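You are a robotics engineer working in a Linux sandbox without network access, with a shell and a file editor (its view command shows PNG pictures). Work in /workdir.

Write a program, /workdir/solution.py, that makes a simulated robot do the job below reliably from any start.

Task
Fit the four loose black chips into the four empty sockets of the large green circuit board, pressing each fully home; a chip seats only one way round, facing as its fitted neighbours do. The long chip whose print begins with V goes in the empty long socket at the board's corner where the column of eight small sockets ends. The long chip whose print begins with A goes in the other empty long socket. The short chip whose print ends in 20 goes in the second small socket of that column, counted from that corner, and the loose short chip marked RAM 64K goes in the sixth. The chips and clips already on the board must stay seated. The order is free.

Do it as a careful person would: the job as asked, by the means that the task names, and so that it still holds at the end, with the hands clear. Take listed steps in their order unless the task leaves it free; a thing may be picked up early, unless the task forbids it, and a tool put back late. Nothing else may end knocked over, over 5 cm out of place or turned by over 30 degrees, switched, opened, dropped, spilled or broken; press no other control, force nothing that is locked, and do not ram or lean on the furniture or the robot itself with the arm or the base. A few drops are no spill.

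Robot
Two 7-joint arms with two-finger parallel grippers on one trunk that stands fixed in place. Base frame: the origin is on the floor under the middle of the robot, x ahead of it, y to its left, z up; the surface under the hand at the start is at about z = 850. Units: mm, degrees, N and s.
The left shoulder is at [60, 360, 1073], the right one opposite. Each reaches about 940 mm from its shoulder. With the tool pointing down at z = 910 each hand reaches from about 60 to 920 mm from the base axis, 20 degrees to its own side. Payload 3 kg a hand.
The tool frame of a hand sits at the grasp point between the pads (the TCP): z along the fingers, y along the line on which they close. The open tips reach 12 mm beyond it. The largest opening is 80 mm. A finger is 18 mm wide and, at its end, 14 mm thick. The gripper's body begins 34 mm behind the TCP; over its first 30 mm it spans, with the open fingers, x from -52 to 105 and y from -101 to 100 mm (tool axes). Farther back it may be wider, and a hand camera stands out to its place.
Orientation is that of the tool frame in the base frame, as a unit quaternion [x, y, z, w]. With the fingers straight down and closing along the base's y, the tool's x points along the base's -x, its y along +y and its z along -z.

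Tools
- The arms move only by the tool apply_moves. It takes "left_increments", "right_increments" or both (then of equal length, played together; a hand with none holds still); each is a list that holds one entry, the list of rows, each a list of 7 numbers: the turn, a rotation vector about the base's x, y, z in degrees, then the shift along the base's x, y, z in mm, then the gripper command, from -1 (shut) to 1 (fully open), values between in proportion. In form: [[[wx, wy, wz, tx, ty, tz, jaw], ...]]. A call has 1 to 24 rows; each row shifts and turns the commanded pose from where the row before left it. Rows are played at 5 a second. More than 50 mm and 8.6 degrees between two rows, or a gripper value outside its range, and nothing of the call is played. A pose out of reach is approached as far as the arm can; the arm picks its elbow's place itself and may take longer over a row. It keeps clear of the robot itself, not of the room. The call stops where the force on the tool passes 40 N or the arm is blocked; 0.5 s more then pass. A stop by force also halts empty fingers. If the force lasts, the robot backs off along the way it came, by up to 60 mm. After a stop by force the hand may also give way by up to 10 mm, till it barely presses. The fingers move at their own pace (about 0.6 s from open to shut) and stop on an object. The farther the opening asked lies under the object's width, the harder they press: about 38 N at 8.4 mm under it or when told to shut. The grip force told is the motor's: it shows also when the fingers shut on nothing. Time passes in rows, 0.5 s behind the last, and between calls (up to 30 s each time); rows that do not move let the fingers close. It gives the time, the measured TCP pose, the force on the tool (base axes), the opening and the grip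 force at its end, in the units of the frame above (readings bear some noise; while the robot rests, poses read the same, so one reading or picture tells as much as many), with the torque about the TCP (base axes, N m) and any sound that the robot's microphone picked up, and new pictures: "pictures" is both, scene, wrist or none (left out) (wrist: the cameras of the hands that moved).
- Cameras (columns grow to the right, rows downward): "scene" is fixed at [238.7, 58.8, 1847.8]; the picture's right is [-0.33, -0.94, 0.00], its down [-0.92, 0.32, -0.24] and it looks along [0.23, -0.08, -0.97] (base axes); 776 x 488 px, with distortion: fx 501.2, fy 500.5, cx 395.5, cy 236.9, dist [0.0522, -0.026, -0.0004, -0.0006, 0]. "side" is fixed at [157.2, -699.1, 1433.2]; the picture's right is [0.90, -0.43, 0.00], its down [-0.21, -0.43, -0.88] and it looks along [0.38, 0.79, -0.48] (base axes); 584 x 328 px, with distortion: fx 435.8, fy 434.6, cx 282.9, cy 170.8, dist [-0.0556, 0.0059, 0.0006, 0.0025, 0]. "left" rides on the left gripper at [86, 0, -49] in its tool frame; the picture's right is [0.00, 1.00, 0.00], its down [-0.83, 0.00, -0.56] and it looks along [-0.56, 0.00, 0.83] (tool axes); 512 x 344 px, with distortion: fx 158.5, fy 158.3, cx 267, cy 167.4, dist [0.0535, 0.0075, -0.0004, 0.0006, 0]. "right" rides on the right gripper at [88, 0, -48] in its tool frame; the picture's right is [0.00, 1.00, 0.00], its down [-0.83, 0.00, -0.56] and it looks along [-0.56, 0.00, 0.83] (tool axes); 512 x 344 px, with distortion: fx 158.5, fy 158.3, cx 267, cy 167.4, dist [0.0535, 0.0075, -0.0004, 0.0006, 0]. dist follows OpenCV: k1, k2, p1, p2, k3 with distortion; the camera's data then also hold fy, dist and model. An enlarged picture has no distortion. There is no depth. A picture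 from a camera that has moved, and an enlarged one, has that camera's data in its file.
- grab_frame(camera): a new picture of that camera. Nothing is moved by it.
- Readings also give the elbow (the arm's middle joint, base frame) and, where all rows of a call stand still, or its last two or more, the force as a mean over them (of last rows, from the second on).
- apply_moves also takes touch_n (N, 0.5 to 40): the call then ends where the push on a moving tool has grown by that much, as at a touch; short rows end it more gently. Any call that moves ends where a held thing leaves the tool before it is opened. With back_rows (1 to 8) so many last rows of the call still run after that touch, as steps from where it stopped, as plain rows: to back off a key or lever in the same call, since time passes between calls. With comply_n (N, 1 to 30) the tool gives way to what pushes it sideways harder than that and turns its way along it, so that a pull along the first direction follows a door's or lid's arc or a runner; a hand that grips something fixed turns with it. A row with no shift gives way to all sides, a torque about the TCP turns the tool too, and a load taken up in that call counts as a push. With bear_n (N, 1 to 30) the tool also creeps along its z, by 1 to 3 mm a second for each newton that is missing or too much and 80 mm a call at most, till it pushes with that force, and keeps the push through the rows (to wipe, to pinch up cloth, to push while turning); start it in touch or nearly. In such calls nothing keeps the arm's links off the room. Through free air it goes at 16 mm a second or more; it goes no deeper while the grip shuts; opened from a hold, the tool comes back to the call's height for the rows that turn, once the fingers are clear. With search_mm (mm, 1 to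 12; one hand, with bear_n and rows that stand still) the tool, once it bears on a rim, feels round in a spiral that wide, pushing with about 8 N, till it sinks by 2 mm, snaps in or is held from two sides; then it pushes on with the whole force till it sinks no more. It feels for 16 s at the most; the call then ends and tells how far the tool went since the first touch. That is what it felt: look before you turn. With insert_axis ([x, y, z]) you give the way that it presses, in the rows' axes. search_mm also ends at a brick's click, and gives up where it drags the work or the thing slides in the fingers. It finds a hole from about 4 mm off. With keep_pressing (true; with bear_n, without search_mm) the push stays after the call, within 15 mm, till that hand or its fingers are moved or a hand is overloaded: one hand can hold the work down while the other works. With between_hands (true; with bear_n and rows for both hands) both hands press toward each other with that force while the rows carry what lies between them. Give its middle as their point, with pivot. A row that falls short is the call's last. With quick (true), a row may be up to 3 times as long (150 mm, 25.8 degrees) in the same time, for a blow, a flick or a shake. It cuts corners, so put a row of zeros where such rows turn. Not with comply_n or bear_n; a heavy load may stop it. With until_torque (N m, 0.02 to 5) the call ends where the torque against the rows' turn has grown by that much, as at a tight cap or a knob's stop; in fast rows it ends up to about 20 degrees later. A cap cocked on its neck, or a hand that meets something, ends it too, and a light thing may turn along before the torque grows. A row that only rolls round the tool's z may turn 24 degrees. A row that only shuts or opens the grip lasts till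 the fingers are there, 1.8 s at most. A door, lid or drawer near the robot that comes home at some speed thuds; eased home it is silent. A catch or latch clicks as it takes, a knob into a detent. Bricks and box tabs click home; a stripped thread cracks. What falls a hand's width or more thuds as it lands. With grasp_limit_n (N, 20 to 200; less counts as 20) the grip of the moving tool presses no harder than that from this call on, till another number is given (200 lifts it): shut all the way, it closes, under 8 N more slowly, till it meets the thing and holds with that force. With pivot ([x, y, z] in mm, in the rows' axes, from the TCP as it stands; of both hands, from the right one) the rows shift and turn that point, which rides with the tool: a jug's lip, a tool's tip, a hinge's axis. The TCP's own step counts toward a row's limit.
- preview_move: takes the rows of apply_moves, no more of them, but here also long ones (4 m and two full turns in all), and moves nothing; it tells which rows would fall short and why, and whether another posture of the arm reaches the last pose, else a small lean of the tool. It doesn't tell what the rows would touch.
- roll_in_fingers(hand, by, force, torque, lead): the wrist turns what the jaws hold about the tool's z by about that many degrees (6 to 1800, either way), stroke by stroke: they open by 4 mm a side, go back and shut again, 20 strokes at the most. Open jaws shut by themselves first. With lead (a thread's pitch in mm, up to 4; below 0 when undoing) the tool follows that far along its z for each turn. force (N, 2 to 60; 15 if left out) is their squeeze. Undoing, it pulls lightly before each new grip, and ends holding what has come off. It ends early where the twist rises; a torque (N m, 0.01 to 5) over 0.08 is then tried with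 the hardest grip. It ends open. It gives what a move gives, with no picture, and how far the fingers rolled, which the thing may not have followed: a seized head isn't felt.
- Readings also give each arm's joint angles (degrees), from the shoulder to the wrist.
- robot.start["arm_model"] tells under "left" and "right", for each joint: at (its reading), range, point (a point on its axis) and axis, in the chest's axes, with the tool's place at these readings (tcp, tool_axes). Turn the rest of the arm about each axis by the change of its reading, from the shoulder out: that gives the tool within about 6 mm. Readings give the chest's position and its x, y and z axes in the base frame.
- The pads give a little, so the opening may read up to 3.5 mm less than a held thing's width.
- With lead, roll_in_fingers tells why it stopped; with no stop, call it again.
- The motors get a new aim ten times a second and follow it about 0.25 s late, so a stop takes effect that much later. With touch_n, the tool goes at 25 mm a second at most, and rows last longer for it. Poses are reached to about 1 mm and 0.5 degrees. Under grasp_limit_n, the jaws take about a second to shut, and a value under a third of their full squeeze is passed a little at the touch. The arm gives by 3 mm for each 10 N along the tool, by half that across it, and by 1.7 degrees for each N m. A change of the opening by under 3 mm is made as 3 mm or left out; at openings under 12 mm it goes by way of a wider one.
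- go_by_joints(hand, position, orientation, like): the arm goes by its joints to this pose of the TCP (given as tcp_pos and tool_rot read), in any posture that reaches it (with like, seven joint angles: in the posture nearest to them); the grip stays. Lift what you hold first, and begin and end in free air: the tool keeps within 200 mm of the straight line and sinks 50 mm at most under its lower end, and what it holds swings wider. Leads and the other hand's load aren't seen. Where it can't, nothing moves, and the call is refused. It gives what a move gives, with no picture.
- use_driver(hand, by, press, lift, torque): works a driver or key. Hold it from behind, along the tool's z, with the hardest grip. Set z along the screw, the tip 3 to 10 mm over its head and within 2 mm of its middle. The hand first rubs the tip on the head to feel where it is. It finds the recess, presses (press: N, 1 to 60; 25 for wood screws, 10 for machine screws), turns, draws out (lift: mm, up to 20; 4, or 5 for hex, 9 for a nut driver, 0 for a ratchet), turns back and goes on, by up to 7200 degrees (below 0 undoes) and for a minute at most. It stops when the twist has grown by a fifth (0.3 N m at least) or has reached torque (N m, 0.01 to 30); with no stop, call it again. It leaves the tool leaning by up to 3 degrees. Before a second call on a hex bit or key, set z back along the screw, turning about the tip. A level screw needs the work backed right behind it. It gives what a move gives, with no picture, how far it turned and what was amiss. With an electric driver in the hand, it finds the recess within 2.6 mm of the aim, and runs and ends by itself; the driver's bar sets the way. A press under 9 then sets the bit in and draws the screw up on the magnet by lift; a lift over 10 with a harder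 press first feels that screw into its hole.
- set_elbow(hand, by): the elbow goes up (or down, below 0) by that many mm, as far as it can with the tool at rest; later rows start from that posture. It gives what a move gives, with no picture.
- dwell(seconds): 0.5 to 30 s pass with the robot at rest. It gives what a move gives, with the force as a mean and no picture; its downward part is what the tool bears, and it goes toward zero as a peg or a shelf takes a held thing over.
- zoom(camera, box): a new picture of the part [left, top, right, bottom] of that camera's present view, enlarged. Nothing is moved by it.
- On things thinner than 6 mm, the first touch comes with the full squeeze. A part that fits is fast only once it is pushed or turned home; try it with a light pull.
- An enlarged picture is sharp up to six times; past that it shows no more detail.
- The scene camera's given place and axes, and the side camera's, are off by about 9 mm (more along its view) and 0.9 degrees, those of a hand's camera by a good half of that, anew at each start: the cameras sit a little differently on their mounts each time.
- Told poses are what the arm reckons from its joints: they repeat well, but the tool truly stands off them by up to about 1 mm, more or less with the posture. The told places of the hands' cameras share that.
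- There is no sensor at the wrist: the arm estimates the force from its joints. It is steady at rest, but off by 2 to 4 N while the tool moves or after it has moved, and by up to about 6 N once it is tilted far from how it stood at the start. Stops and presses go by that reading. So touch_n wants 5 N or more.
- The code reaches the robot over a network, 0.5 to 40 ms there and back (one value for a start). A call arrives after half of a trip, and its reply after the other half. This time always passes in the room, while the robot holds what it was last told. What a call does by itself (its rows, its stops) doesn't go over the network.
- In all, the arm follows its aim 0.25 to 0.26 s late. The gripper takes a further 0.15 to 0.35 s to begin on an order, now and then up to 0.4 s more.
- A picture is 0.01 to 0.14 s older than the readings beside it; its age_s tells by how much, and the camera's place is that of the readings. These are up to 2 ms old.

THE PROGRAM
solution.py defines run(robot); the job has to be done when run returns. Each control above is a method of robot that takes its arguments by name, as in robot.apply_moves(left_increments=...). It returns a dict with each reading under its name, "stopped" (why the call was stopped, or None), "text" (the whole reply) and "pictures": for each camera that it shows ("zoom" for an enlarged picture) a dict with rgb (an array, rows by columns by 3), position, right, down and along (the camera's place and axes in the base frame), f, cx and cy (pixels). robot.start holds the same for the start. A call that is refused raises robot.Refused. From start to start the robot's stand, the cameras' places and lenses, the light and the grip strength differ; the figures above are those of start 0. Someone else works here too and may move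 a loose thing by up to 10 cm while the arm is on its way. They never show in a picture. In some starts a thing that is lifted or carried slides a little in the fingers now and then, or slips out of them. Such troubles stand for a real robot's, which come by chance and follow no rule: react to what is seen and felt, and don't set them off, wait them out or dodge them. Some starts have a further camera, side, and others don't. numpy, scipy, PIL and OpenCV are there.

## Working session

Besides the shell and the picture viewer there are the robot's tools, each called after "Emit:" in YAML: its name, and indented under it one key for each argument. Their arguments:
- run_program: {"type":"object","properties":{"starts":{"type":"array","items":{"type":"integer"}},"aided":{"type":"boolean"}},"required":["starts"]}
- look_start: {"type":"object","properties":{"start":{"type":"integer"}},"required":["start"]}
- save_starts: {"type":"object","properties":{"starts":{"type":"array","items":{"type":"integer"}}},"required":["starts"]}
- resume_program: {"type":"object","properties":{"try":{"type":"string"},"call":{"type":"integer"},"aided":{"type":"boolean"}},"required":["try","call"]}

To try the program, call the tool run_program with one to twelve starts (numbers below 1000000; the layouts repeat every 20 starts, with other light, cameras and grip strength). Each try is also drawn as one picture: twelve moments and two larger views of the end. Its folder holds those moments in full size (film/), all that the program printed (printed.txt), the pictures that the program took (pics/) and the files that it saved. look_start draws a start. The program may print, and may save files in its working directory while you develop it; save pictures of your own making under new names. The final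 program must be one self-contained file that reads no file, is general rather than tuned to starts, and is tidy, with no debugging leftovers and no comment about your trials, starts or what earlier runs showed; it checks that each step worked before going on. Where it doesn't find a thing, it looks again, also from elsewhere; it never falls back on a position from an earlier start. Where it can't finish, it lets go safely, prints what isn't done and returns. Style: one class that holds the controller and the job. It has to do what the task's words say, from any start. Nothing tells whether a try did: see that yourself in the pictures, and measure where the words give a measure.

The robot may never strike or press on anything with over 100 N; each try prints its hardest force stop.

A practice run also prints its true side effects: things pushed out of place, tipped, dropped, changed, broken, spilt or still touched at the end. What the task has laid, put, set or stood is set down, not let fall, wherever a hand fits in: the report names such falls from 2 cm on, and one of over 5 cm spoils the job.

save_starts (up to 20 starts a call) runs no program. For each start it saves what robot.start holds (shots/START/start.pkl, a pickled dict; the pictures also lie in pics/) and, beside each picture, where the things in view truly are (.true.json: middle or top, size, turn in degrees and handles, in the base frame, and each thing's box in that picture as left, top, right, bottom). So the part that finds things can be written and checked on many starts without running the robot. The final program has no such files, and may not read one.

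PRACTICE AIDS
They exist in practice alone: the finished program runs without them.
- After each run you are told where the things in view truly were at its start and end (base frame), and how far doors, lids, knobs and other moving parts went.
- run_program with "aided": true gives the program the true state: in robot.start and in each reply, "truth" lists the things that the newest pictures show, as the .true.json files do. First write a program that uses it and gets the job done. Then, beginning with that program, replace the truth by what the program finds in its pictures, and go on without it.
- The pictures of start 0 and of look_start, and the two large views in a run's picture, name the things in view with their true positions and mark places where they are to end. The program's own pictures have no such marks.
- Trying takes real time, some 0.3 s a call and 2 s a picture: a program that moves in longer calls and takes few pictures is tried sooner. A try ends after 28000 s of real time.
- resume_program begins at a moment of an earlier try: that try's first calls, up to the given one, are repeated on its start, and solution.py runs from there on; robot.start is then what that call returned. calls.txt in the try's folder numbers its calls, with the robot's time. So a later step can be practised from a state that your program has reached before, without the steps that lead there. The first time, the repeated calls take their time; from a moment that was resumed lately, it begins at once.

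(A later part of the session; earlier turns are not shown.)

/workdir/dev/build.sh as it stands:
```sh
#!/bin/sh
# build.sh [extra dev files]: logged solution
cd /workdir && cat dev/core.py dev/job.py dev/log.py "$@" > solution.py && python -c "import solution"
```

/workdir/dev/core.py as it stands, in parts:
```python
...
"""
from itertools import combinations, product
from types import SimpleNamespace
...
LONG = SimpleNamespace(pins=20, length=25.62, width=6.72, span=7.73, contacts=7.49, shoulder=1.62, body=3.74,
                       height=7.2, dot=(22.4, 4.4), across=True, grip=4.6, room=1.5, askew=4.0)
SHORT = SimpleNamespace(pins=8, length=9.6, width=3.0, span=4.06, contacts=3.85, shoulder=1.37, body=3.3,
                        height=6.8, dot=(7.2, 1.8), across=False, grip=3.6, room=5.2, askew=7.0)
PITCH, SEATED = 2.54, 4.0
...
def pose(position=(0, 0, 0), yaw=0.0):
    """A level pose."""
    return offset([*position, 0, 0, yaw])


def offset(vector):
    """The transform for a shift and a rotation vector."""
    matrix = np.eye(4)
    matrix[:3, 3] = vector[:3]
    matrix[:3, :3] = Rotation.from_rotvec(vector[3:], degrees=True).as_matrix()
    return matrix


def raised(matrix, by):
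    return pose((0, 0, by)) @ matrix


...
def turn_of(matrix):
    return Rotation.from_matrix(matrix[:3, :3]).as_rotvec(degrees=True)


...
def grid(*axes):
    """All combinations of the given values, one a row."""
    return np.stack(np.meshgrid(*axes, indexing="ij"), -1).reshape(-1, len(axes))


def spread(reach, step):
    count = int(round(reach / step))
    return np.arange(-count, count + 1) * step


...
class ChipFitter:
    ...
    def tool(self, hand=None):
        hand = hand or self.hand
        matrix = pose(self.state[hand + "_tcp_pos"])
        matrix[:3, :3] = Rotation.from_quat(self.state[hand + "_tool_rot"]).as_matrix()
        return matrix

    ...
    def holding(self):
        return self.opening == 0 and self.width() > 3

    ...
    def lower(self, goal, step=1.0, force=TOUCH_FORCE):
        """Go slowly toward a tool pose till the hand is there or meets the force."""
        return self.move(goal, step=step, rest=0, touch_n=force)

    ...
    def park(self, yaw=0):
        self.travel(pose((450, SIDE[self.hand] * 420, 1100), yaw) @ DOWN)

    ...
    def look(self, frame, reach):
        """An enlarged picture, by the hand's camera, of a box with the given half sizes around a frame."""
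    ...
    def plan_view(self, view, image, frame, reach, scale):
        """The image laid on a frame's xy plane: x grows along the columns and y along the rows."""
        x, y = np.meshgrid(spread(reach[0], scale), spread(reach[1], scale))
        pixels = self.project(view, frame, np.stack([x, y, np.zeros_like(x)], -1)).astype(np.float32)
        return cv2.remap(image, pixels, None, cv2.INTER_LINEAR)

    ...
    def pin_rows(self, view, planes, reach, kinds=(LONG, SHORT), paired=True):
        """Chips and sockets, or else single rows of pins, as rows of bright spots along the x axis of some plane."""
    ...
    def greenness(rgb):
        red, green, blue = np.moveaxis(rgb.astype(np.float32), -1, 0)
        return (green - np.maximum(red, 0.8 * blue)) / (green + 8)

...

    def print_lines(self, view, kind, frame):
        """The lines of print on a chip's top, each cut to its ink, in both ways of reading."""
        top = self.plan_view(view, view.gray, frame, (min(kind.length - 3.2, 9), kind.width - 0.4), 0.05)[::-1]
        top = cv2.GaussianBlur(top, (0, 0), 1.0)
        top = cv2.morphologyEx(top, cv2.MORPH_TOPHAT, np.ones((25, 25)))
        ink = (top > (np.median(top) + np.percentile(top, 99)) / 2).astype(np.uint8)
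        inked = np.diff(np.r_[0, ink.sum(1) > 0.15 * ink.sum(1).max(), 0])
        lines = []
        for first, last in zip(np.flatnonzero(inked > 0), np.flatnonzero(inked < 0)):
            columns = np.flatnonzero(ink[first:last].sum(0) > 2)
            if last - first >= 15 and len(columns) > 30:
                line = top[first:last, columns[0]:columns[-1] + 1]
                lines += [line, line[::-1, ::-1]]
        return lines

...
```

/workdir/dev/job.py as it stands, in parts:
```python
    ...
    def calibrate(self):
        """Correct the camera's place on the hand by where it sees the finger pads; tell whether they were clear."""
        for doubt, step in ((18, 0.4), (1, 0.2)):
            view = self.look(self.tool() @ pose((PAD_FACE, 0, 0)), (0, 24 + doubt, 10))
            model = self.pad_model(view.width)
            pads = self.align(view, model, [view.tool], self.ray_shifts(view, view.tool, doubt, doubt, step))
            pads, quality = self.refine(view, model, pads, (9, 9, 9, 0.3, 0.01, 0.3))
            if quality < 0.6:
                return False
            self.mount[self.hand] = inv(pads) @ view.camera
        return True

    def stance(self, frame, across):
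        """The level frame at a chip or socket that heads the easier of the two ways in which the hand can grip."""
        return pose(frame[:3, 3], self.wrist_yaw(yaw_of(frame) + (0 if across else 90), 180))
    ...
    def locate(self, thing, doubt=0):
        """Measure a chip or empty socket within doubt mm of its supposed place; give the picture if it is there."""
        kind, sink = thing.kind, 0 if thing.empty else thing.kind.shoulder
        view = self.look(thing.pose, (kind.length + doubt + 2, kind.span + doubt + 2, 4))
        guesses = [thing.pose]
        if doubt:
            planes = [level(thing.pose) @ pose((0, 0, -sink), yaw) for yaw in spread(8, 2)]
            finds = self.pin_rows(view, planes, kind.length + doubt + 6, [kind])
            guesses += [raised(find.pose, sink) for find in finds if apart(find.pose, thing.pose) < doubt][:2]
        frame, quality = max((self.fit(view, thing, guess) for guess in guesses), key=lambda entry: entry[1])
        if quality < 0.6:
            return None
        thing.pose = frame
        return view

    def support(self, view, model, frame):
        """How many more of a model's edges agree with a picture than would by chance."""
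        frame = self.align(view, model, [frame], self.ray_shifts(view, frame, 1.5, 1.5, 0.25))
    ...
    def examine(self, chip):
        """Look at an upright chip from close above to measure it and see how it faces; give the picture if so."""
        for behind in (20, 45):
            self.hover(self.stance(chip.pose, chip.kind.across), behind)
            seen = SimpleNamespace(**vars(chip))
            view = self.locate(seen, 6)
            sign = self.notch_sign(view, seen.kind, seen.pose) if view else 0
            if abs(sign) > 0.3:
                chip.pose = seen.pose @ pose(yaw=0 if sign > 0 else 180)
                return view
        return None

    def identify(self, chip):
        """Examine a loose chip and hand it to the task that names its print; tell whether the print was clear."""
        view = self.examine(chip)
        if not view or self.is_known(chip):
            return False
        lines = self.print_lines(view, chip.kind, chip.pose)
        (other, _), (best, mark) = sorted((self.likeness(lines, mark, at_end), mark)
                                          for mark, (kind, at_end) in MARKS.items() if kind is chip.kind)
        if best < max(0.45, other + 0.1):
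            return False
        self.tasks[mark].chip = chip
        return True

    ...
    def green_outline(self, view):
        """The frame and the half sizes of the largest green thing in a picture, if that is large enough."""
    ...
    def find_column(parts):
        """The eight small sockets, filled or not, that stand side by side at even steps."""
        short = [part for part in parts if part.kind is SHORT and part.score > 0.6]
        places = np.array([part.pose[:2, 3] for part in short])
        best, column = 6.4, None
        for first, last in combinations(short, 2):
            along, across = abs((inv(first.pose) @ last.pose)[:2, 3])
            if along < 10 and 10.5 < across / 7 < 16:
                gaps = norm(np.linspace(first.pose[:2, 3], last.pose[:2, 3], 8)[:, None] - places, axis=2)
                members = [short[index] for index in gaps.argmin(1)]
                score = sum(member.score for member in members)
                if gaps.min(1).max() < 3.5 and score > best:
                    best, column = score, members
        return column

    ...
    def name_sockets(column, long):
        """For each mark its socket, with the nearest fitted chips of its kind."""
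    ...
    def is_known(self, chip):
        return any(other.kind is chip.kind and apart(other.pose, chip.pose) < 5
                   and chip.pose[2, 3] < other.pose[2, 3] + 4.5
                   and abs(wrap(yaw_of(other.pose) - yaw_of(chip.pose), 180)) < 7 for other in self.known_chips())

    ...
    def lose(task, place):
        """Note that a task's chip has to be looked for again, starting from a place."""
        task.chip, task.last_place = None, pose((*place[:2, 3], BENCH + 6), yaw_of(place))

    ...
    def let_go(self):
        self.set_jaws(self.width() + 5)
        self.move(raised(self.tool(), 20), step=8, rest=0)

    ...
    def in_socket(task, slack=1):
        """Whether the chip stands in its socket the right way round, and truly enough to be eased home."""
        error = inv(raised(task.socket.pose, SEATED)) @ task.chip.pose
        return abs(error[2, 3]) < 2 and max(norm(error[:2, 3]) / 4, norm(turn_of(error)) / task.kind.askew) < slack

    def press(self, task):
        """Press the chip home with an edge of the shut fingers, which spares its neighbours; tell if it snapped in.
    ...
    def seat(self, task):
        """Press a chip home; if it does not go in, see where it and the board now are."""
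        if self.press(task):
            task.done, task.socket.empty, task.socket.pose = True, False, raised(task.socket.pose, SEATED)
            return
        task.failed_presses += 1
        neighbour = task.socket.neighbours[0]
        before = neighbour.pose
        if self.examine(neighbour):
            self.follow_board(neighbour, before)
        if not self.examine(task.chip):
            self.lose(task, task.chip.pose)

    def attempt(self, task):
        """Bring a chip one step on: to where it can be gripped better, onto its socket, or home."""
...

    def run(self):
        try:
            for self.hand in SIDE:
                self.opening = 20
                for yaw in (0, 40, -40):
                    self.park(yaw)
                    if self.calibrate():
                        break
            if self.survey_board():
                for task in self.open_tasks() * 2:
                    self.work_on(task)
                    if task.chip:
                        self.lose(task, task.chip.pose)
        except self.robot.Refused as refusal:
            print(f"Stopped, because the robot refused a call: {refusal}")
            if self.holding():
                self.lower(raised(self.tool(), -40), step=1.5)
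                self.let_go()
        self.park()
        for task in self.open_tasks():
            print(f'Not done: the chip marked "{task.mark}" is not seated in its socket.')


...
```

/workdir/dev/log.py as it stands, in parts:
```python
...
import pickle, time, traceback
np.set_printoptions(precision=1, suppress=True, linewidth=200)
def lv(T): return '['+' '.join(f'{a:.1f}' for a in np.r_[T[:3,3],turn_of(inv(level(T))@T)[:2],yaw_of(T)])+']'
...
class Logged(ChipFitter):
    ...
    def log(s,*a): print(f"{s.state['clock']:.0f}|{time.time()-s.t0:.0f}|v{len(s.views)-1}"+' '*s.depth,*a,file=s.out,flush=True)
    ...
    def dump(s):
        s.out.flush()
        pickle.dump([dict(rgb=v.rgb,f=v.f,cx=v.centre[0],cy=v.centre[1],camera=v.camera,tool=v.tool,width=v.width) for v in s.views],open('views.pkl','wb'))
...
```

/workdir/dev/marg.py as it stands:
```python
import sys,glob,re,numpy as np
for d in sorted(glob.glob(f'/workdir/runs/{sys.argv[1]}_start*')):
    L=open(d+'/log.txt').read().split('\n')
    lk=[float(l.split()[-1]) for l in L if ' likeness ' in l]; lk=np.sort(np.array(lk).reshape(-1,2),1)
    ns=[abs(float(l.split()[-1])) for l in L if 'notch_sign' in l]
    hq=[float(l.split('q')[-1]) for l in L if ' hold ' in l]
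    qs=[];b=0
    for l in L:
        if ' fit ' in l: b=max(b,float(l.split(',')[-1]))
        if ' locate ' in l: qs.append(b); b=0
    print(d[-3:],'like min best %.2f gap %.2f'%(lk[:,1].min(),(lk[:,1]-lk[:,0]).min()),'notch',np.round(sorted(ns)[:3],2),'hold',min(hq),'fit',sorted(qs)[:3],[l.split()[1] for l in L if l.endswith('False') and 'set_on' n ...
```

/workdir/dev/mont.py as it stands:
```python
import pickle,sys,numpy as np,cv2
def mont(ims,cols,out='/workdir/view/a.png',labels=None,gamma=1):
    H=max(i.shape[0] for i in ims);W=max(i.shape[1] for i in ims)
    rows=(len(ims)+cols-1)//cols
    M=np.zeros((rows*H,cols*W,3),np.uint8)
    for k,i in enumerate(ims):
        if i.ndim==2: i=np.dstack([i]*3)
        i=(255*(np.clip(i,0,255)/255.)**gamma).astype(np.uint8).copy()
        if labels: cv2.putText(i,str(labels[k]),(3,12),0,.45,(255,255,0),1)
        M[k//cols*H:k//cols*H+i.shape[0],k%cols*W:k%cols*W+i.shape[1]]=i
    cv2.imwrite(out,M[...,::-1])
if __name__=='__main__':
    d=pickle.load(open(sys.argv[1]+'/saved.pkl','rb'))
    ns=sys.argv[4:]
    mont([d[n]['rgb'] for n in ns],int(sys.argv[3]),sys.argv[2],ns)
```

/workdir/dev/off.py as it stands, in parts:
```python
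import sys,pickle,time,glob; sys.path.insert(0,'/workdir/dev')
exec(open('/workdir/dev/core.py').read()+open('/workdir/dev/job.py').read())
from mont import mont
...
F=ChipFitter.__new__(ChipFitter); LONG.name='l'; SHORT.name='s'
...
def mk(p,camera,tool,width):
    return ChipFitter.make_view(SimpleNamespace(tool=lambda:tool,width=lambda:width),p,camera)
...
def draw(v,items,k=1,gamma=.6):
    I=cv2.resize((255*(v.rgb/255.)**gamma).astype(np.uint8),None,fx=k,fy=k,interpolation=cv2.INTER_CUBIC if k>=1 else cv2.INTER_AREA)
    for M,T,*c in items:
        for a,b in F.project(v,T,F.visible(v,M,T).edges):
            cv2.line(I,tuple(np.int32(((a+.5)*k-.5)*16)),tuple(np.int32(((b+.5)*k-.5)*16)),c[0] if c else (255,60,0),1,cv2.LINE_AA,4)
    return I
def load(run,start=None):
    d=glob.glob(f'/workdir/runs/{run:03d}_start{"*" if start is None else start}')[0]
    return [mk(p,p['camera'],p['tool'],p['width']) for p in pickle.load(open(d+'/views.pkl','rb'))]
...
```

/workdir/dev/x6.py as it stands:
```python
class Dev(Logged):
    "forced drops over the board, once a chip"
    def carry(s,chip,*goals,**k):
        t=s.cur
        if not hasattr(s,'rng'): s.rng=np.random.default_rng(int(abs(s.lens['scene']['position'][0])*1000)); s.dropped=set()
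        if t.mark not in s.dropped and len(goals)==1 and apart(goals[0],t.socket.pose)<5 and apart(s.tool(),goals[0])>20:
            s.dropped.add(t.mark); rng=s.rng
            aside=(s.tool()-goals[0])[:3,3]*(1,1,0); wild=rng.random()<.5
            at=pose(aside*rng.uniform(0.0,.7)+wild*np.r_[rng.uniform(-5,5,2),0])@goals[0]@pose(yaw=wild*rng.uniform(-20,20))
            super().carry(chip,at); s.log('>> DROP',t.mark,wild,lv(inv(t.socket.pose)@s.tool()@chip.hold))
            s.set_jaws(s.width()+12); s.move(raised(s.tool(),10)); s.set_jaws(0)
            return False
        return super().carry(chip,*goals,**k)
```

View /workdir/runs/024_start109/film.png

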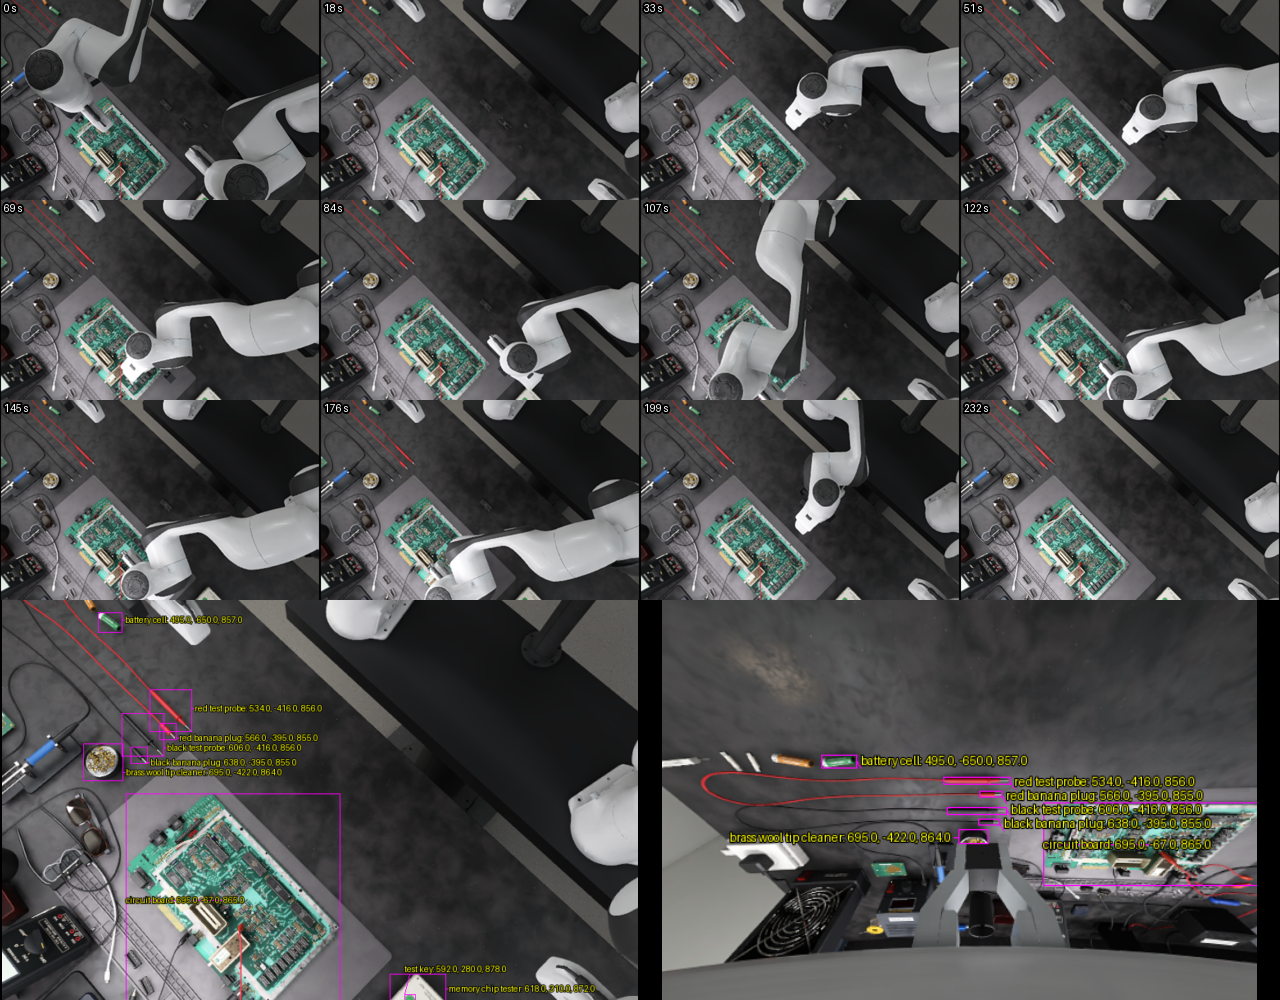

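```bash
cd /workdir; cat > dev/lk.py <<'E'
exec(open('/workdir/dev/off.py').read())
import re
def cases(pat):
    for d in sorted(glob.glob('/workdir/runs/'+pat)):
        vs=None; L=open(d+'/log.txt').read().split('\n')
        for i,l in enumerate(L):
            if ' identify ' in l and 'likeness' in L[i-1]:
                vs=vs or pickle.load(open(d+'/views.pkl','rb'))
                a=np.array(re.findall(r'\[([^\]]*)\]',l)[0].split(),float); p=vs[int(l.split()[0].split('v')[1])]
                sc=sorted((float(x.split()[-1]),x.split(',')[1]) for x in L[i-2:i])
                yield d.split('/')[-1],p,pose(a[:3],a[5])@offset([0,0,0,a[3],a[4],0]),sc
if __name__=='__main__':
    C=list(cases('02[0-4]*')); pickle.dump(C,open('/workdir/dev/lk.pkl','wb'))
    C.sort(key=lambda c:c[3][1][0]); ims=[]
    for n,p,T,sc in C[:12]: print(n,sc,round(p['f']))
    for n,p,T,sc in C[:4]:
        v=mk(p,p['camera'],p['tool'],p['width']); top=F.plan_view(v,v.gray,T,(12.8,8.6),.05)[::-1]
        ims+=[draw(v,[]),np.dstack([np.clip((top-top.min())/np.ptp(top)*255,0,255).astype(np.uint8)]*3)]
    mont(ims,2)
E
python dev/lk.py
```

```text
020_start10 [(0.0, '20'), (0.0, '64K')] 952
020_start11 [(0.0, '20'), (0.0, '64K')] 969
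020_start4 [(0.08, '20'), (0.11, '64K')] 959
020_start5 [(0.08, '20'), (0.13, '64K')] 960
020_start5 [(0.04, '20'), (0.15, '64K')] 956
020_start5 [(0.03, '20'), (0.16, '64K')] 960
020_start5 [(0.05, '20'), (0.18, '64K')] 948
020_start5 [(0.1, '20'), (0.18, '64K')] 955
020_start5 [(0.06, '20'), (0.19, '64K')] 948
020_start5 [(0.0, '20'), (0.2, '64K')] 960
020_start5 [(0.1, '20'), (0.21, '64K')] 960
020_start4 [(0.16, '20'), (0.22, '64K')] 959
```

View /workdir/view/a.png

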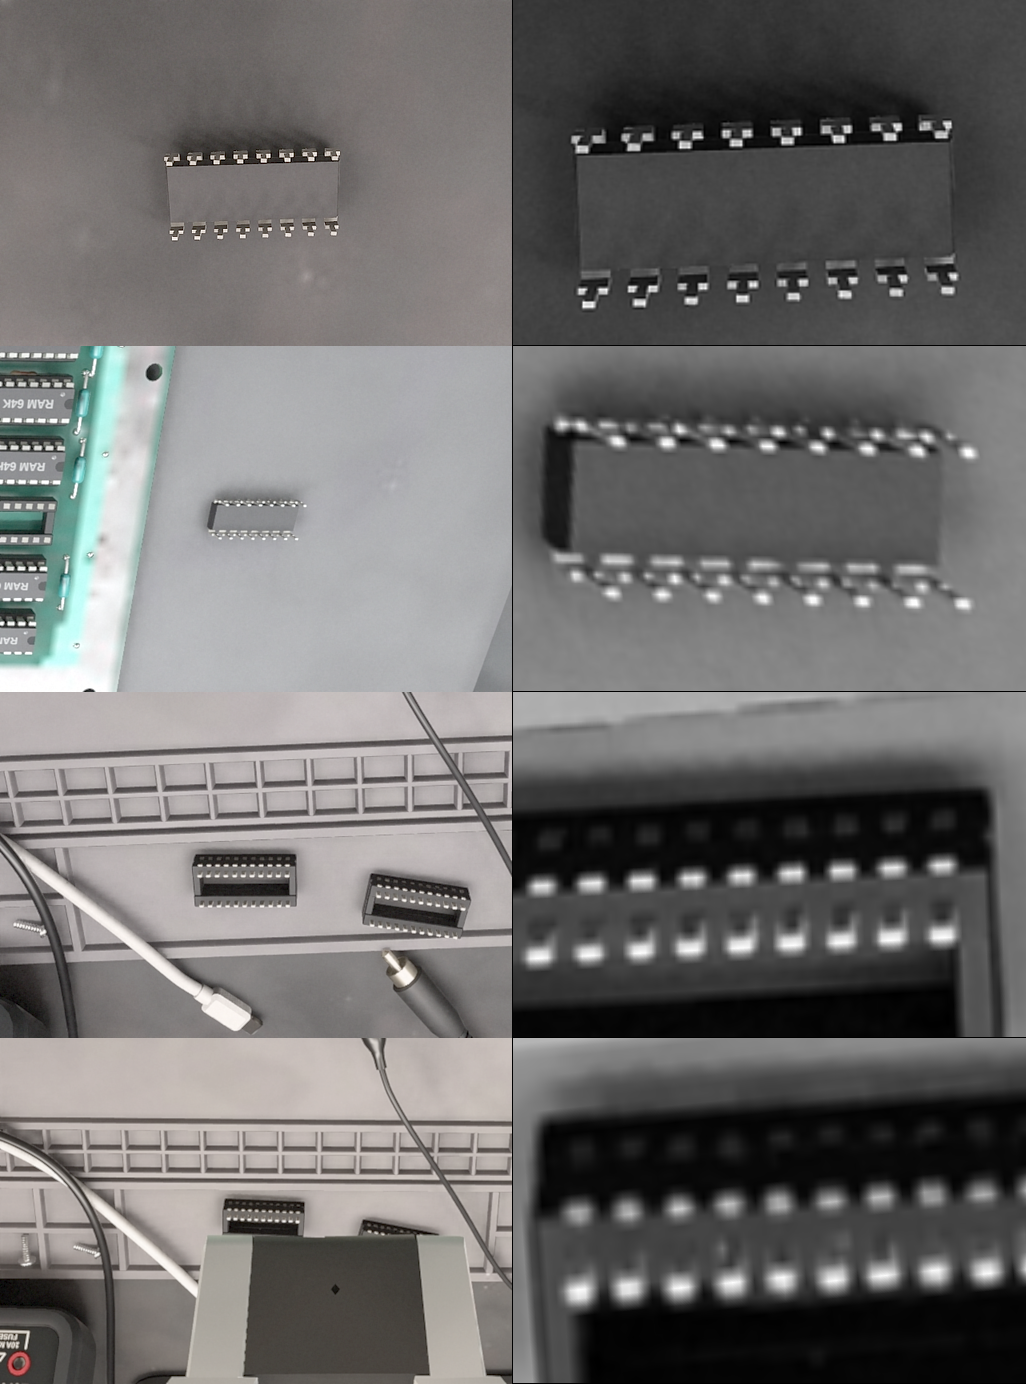

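```bash
cd /workdir; python - <<'E'
exec(open('/workdir/dev/off.py').read())
C=pickle.load(open('/workdir/dev/lk.pkl','rb')); C.sort(key=lambda c:c[3][1][0]); ims=[]
print([ (c[3][1]) for c in C[12:60]], len(C))
C=[c for c in C if c[3][1][0]>.44]
for n,p,T,sc in C[:3]:
    print(n,sc,p['f'])
    v=mk(p,p['camera'],p['tool'],p['width']); top=F.plan_view(v,v.gray,T,(12.8,8.6),.05)[::-1]
    g=lambda t:np.dstack([np.clip((t-t.min())/np.ptp(t)*255,0,255).astype(np.uint8)]*3)
    can=np.zeros((344,512,3),np.uint8); y=10
    for l in F.print_lines(v,LONG if sc[0][1] in 'VA' else SHORT,T): can[y:y+len(l),10:10+l.shape[1]]=g(l); y+=len(l)+10
    ims+=[draw(v,[]),g(top)[:344,:512],can]
mont(ims,3)
E
```

```text
[(0.23, '64K'), (0.25, '64K'), (0.26, '64K'), (0.26, '64K'), (0.5, 'A'), (0.52, 'A'), (0.52, 'A'), (0.53, 'A'), (0.53, 'A'), (0.54, 'A'), (0.55, 'A'), (0.55, 'A'), (0.56, 'A'), (0.56, 'A'), (0.57, 'A'), (0.58, 'A'), (0.58, 'A'), (0.58, 'A'), (0.58, 'A'), (0.58, 'A'), (0.58, 'A'), (0.6, 'A'), (0.6, 'A'), (0.6, 'A'), (0.6, 'A'), (0.62, 'A'), (0.62, 'A'), (0.64, 'A'), (0.65, 'A'), (0.65, 'A'), (0.65, 'A'), (0.66, 'A'), (0.66, 'A'), (0.66, 'A'), (0.67, 'A'), (0.68, 'A'), (0.68, 'A'), (0.69, 'A'), (0.7, 'A'), (0.72, 'A'), (0.73, 'A'), (0.73, 'A'), (0.74, 'A'), (0.74, 'A'), (0.75, 'A'), (0.76, '64K'), (0.76, 'A'), (0.76, '64K')] 373
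021_start1 [(0.37, 'V'), (0.5, 'A')] 445.0
020_start3 [(0.35, 'V'), (0.52, 'A')] 454.4
020_start4 [(0.35, 'V'), (0.52, 'A')] 447.0
```

View /workdir/view/a.png

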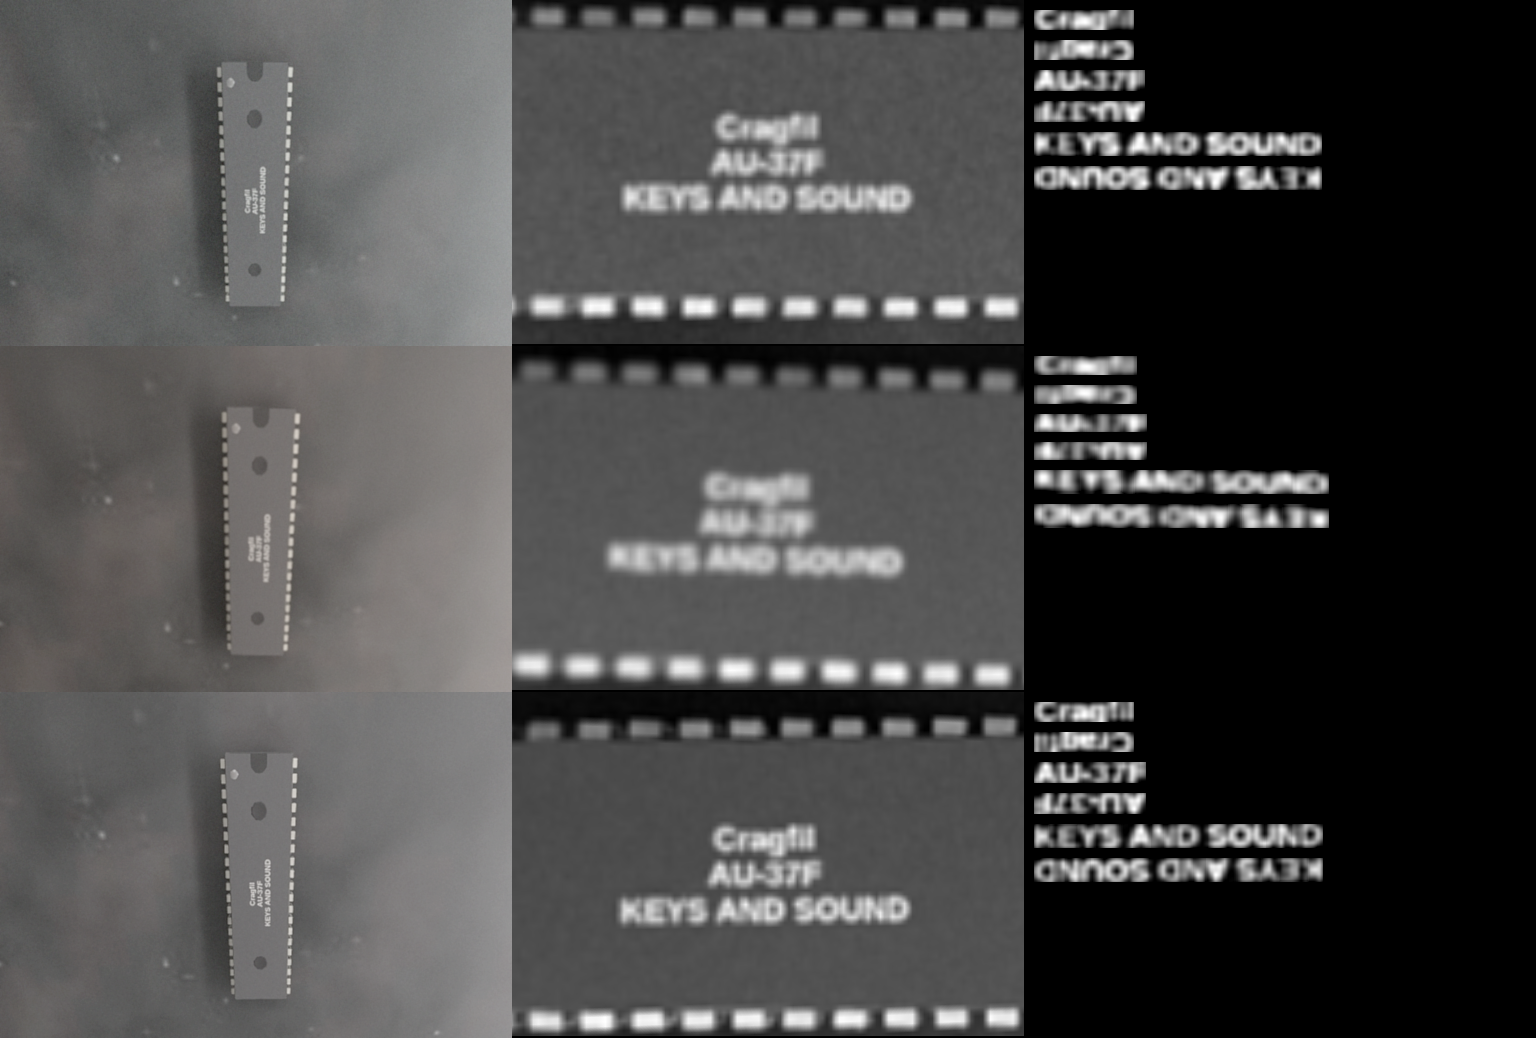

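```bash
cd /workdir; python - <<'E'
c=open('dev/core.py').read(); j=open('dev/job.py').read()
def rep(s,a,b):
    assert s.count(a)==1,(s.count(a),a); return s.replace(a,b)
c=rep(c,'''    def print_lines(self, view, kind, frame):
        """The lines of print on a chip's top, each cut to its ink, in both ways of reading."""
        top = self.plan_view(view, view.gray, frame, (min(kind.length - 3.2, 9), kind.width - 0.4), 0.05)[::-1]
        top = cv2.GaussianBlur(top, (0, 0), 1.0)
''','''    def print_lines(self, chip):
        """The lines of print in a close picture of a chip's top, each cut to its ink, in both ways of reading."""
        reach = (min(chip.kind.length - 3.2, 9), chip.kind.width - 0.4, 0)
        view = self.look(chip.pose, reach)
        top = cv2.GaussianBlur(self.plan_view(view, view.gray, chip.pose, reach, 0.05)[::-1], (0, 0), 1.0)
''')
j=rep(j,'''to measure it and see how it faces; give the picture if so."""''','''to measure it and see how it faces; tell if that worked."""''')
j=rep(j,'''                return view
        return None

    def identify''','''                return True
        return False

    def identify''')
j=rep(j,'''        view = self.examine(chip)
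        if not view or self.is_known(chip):
            return False
        lines = self.print_lines(view, chip.kind, chip.pose)
''','''        if not self.examine(chip) or self.is_known(chip):
            return False
        lines = self.print_lines(chip)
''')
open('dev/core.py','w').write(c); open('dev/job.py','w').write(j)
E
cat > dev/sv.py <<'E'
exec(open('/workdir/dev/off.py').read())
def survey(v):
    board=F.green_outline(v)
    planes=[board.pose@pose(yaw=yaw) for yaw in grid(spread(5,1),(0,90)).sum(1)]
    parts=F.pin_rows(v,planes,board.half.max()+20)
    return board,parts
if __name__=='__main__':
  for d in sorted(glob.glob('/workdir/runs/'+sys.argv[1])):
    p=pickle.load(open(d+'/views.pkl','rb'))[5]; v=mk(p,p['camera'],p['tool'],p['width'])
    board,parts=survey(v); c=board.pose[:2,3]
    col=sorted([q for q in parts if q.kind is SHORT and abs(q.pose[1,3]-c[1]-150)<9 and -48<q.pose[0,3]-c[0]<58],key=lambda q:q.pose[0,3])
    lg=sorted([q.score for q in parts if q.kind is LONG])[::-1]
    print(d[-3:],bool(F.find_column(parts)),' '.join(f'{q.pose[0,3]-c[0]:.0f}:{q.score:.2f}' for q in col),np.round(lg[:7],2), 'green',np.round(sorted(F.greenness(F.plan_view(v,v.rgb,q.pose,(21.6,4.7),.5)).mean() for q in parts if q.kind is LONG and q.score>.75)[-3:],2))
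E
python dev/sv.py '024*'
```

```text
100 True -41:0.99 -28:1.00 -15:1.00 -9:0.82 -2:0.90 5:0.87 11:1.00 24:1.00 31:0.99 39:1.00 45:0.70 52:1.00 [1.   0.99 0.98 0.96 0.95 0.66 0.62] green [-0.08  0.34  0.36]
101 True -40:0.99 -27:1.00 -14:1.00 -8:0.80 -1:1.00 5:0.69 12:1.00 24:1.00 32:0.98 39:1.00 46:0.53 51:1.00 [1.   0.99 0.97 0.94 0.87 0.69 0.64] green [-0.04  0.35  0.36]
102 True -40:0.98 -27:1.00 -15:1.00 -8:0.68 -2:1.00 5:0.81 11:1.00 25:1.00 31:0.99 38:1.00 45:0.58 52:1.00 [0.99 0.98 0.98 0.96 0.94 0.66 0.66] green [-0.04  0.31  0.33]
103 True -41:1.00 -28:1.00 -15:1.00 -9:0.90 -2:0.99 5:0.79 11:1.00 24:1.00 31:0.98 38:1.00 45:0.72 52:1.00 [0.98 0.98 0.95 0.94 0.93 0.58 0.53] green [0.03 0.29 0.3 ]
104 True -41:0.96 -28:1.00 -15:0.97 -9:0.69 -2:0.90 5:0.72 11:0.99 18:0.46 24:1.00 31:0.99 38:0.99 45:0.73 52:0.98 [0.99 0.99 0.96 0.94 0.93 0.68 0.62] green [0.01 0.32 0.33]
105 True -42:1.00 -32:0.51 -29:1.00 -16:1.00 -9:0.94 -2:0.97 4:0.93 10:1.00 24:1.00 30:0.99 38:1.00 45:0.83 52:1.00 [1.   0.95 0.94 0.94 0.93 0.68 0.64] green [-0.02  0.31  0.32]
106 True -41:0.99 -28:1.00 -15:1.00 -9:0.85 -2:0.99 4:0.69 10:1.00 24:1.00 31:0.99 38:1.00 45:0.89 52:1.00 [1.   0.97 0.96 0.94 0.93 0.63 0.63] green [0.   0.29 0.3 ]
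107 False -41:1.00 -34:0.46 -27:1.00 -15:1.00 -8:0.68 -1:0.87 5:0.68 11:1.00 25:1.00 32:0.99 39:1.00 46:0.82 52:1.00 [1.   0.98 0.97 0.96 0.95 0.65 0.64] green [-0.05  0.32  0.33]
108 True -41:0.99 -34:0.46 -27:1.00 -15:1.00 -8:0.70 -1:0.88 5:0.78 11:1.00 18:0.49 25:1.00 32:1.00 39:1.00 45:0.64 52:0.99 [1.   0.98 0.96 0.95 0.94 0.68 0.63] green [-0.02  0.32  0.33]
109 True -41:1.00 -29:1.00 -26:0.48 -16:1.00 -9:0.83 -3:0.99 4:0.64 11:1.00 24:1.00 31:0.93 38:1.00 43:0.50 51:1.00 [1.   0.99 0.97 0.96 0.94 0.63 0.61] green [-0.01  0.29  0.31]
110 True -41:0.97 -27:1.00 -15:0.99 -8:0.70 -1:0.94 5:0.60 8:0.45 11:1.00 24:1.00 31:1.00 39:1.00 45:0.56 51:1.00 [0.99 0.99 0.98 0.96 0.93 0.66 0.64] green [0.   0.29 0.31]
111 True -41:0.99 -28:1.00 -15:1.00 -9:0.70 -2:0.88 4:0.74 11:1.00 24:1.00 31:1.00 38:1.00 45:0.63 51:1.00 [0.98 0.98 0.97 0.97 0.95 0.65 0.61] green [-0.03  0.33  0.35]
```

```bash
cd /workdir
grep -n "print_lines" dev/core.py dev/job.py; python - <<'E'
exec(open('/workdir/dev/sv.py').read().split("if __name__")[0])
for st in (107,108,104):
    v=load(24,st)[5]; board,parts=survey(v); c=board.pose[:2,3]
    col=sorted([q for q in parts if q.kind is SHORT and abs(q.pose[1,3]-c[1]-150)<9 and -48<q.pose[0,3]-c[0]<58 and q.score>.6],key=lambda q:q.pose[0,3])
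    print(st,' '.join(f'({q.pose[0,3]:.1f},{q.pose[1,3]:.1f}){q.score:.2f}' for q in col))
    if st==107: im=(255*(F.plan_view(v,v.rgb,pose((c[0]+5,c[1]+150,862)),(62,24),.1)[::-1]/255.)**.6).astype(np.uint8)
mont([im],1)
E
```

```text
dev/core.py:484:    def print_lines(self, chip):
dev/job.py:104:        lines = self.print_lines(chip)
107 (601.8,36.7)1.00 (615.7,35.9)1.00 (627.7,36.9)1.00 (634.6,39.6)0.68 (641.1,39.7)0.87 (647.6,39.6)0.68 (653.7,36.7)1.00 (667.1,35.9)1.00 (674.1,35.8)0.99 (681.2,36.5)1.00 (688.1,35.8)0.82 (694.5,35.4)1.00
108 (652.7,37.0)0.99 (666.0,35.9)1.00 (678.8,37.3)1.00 (685.2,37.2)0.70 (691.9,37.1)0.88 (698.5,37.0)0.78 (704.8,36.9)1.00 (718.1,36.1)1.00 (725.0,36.2)1.00 (732.0,36.4)1.00 (738.9,36.0)0.64 (745.6,35.8)0.99
104 (603.5,36.8)0.96 (616.8,35.9)1.00 (629.4,37.1)0.97 (635.9,37.1)0.69 (642.8,37.4)0.90 (649.1,36.8)0.72 (655.4,37.0)0.99 (668.8,36.2)1.00 (675.7,36.2)0.99 (682.8,36.8)0.99 (689.8,36.2)0.73 (696.2,35.7)0.98
```

View /workdir/view/a.png

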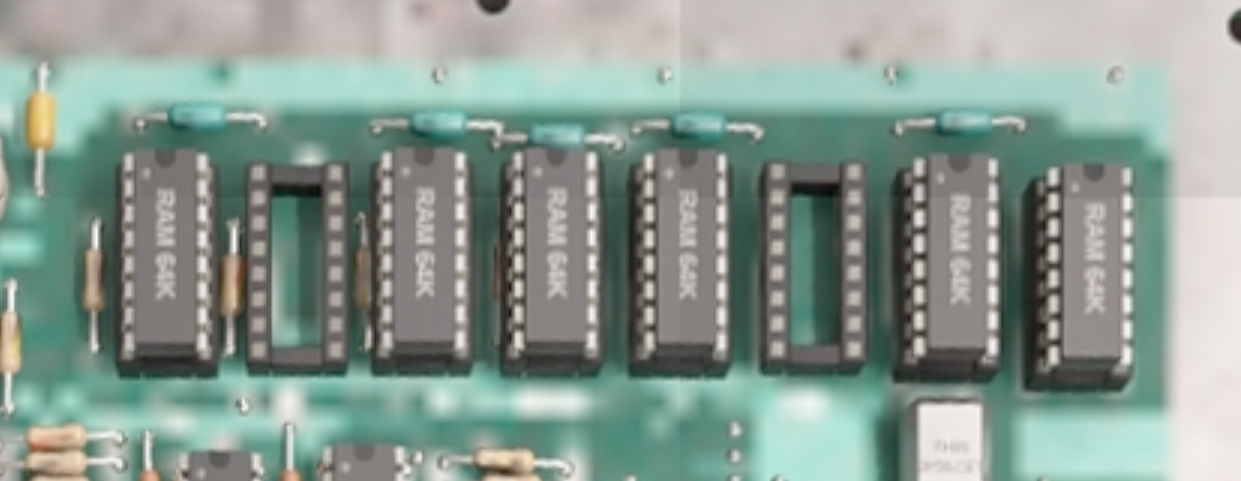

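```bash
cd /workdir; python - <<'E'
j=open('dev/job.py').read()
def rep(s,a,b):
    assert s.count(a)==1,(s.count(a),a); return s.replace(a,b)
j=rep(j,"""                gaps = norm(np.linspace(first.pose[:2, 3], last.pose[:2, 3], 8)[:, None] - places, axis=2)
""","""                gaps = np.linspace(first.pose[:2, 3], last.pose[:2, 3], 8)[:, None] - places
                gaps = norm(gaps @ first.pose[:2, :2] / (7, 3.5), axis=2)
""")
j=rep(j,"if gaps.min(1).max() < 3.5 and score > best:","if gaps.min(1).max() < 1 and score > best:")
open('dev/job.py','w').write(j)
E
python - <<'E'
exec(open('/workdir/dev/sv.py').read().split("if __name__")[0])
for d in sorted(glob.glob('/workdir/runs/02[1-4]*')):
    p=pickle.load(open(d+'/views.pkl','rb'))[5]; v=mk(p,p['camera'],p['tool'],p['width'])
    board,parts=survey(v); col=F.find_column(parts); lg=[q for q in parts if q.kind is LONG and q.score>.75]
    S=F.name_sockets(col,lg) if col else {}
    o=S['V'].pose[:2,3] if S else 0
    print(d.split('/')[-1],len(lg),{k:tuple(int(x) for x in np.round(s.pose[:2,3]-o)) for k,s in S.items() if k!='V'})
E
```

```text
021_start0 5 {'20': (45, 35), '64K': (97, 35), 'A': (32, -194)}
021_start1 5 {'20': (44, 35), '64K': (97, 35), 'A': (32, -193)}
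022_start2 5 {'20': (45, 35), '64K': (97, 35), 'A': (33, -194)}
022_start6 5 {'20': (45, 35), '64K': (97, 35), 'A': (34, -193)}
023_start3 5 {'20': (45, 35), '64K': (97, 35), 'A': (33, -194)}
023_start5 5 {'20': (44, 35), '64K': (97, 36), 'A': (32, -193)}
023_start7 5 {'20': (46, 35), '64K': (97, 36), 'A': (34, -193)}
023_start9 4 {'20': (46, 35), '64K': (97, 36), 'A': (34, -193)}
024_start100 5 {'20': (46, 35), '64K': (98, 35), 'A': (34, -194)}
024_start101 5 {'20': (44, 35), '64K': (96, 35), 'A': (33, -193)}
024_start102 5 {'20': (45, 35), '64K': (97, 35), 'A': (33, -193)}
024_start103 5 {'20': (45, 35), '64K': (97, 36), 'A': (34, -194)}
024_start104 5 {'20': (46, 35), '64K': (98, 36), 'A': (34, -193)}
024_start105 5 {'20': (45, 36), '64K': (98, 36), 'A': (34, -194)}
024_start106 5 {'20': (45, 35), '64K': (97, 35), 'A': (33, -193)}
024_start107 5 {'20': (45, 35), '64K': (97, 35), 'A': (32, -194)}
024_start108 5 {'20': (45, 35), '64K': (97, 35), 'A': (33, -194)}
024_start109 5 {'20': (44, 35), '64K': (97, 36), 'A': (33, -193)}
024_start110 5 {'20': (45, 35), '64K': (96, 35), 'A': (34, -193)}
024_start111 5 {'20': (46, 36), '64K': (98, 36), 'A': (34, -193)}
```

```bash
cd /workdir; python - <<'E'
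c=open('dev/core.py').read(); j=open('dev/job.py').read()
def rep(s,a,b):
    assert s.count(a)==1,(s.count(a),a); return s.replace(a,b)
if 'suppress' not in c:
    c=rep(c,"from itertools import","from contextlib import suppress\nfrom itertools import")
    j=rep(j,"""        return abs(error[2, 3]) < 2 and max(norm(error[:2, 3]) / 4, norm(turn_of(error)) / task.kind.askew) < slack
""","""        return max(norm(error[:2, 3]) / 4, abs(error[2, 3]) / 2, norm(turn_of(error)) / task.kind.askew) < slack
""")
    j=rep(j,'''        """Press a chip home; if it does not go in, see where it and the board now are."""
        if self.press(task):
            task.done, task.socket.empty, task.socket.pose = True, False, raised(task.socket.pose, SEATED)
            return
''','''        """Press a chip home and look at how it sits; if it did not go in, see whether the board has shifted."""
        snapped, seen = self.press(task), self.examine(task.chip)
        if snapped and self.in_socket(task, 2):
            task.done, task.socket.empty, task.socket.pose = True, False, task.chip.pose
            return
''')
    j=rep(j,'''        if not self.examine(task.chip):
            self.lose(task, task.chip.pose)

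    def attempt''','''        if not seen:
            self.lose(task, task.chip.pose)

    def attempt''')
    j=rep(j,'''            print(f"Stopped, because the robot refused a call: {refusal}")
            if self.holding():
                self.lower(raised(self.tool(), -40), step=1.5)
                self.let_go()
        self.park()
''','''            print(f"Stopped, because the robot refused a call: {refusal}")
        with suppress(self.robot.Refused):
            self.withdraw()
''')
    j=rep(j,'''    def run(self):
''','''    def withdraw(self):
        """Set down whatever the hand still holds, and take the hand clear of the bench."""
        if self.holding():
            self.lower(raised(self.tool(), -40), step=1.5)
            self.let_go()
        self.park()

    def run(self):
        """Calibrate both hands, survey the board, and go through the chips twice, the second time for any left over."""
''')
    open('dev/core.py','w').write(c); open('dev/job.py','w').write(j)
E
awk 'length>120{print FILENAME": "FNR}' dev/core.py dev/job.py; sh dev/build.sh dev/x6.py; ls runs | tail -2
```

```text
024_start110
024_start111
```

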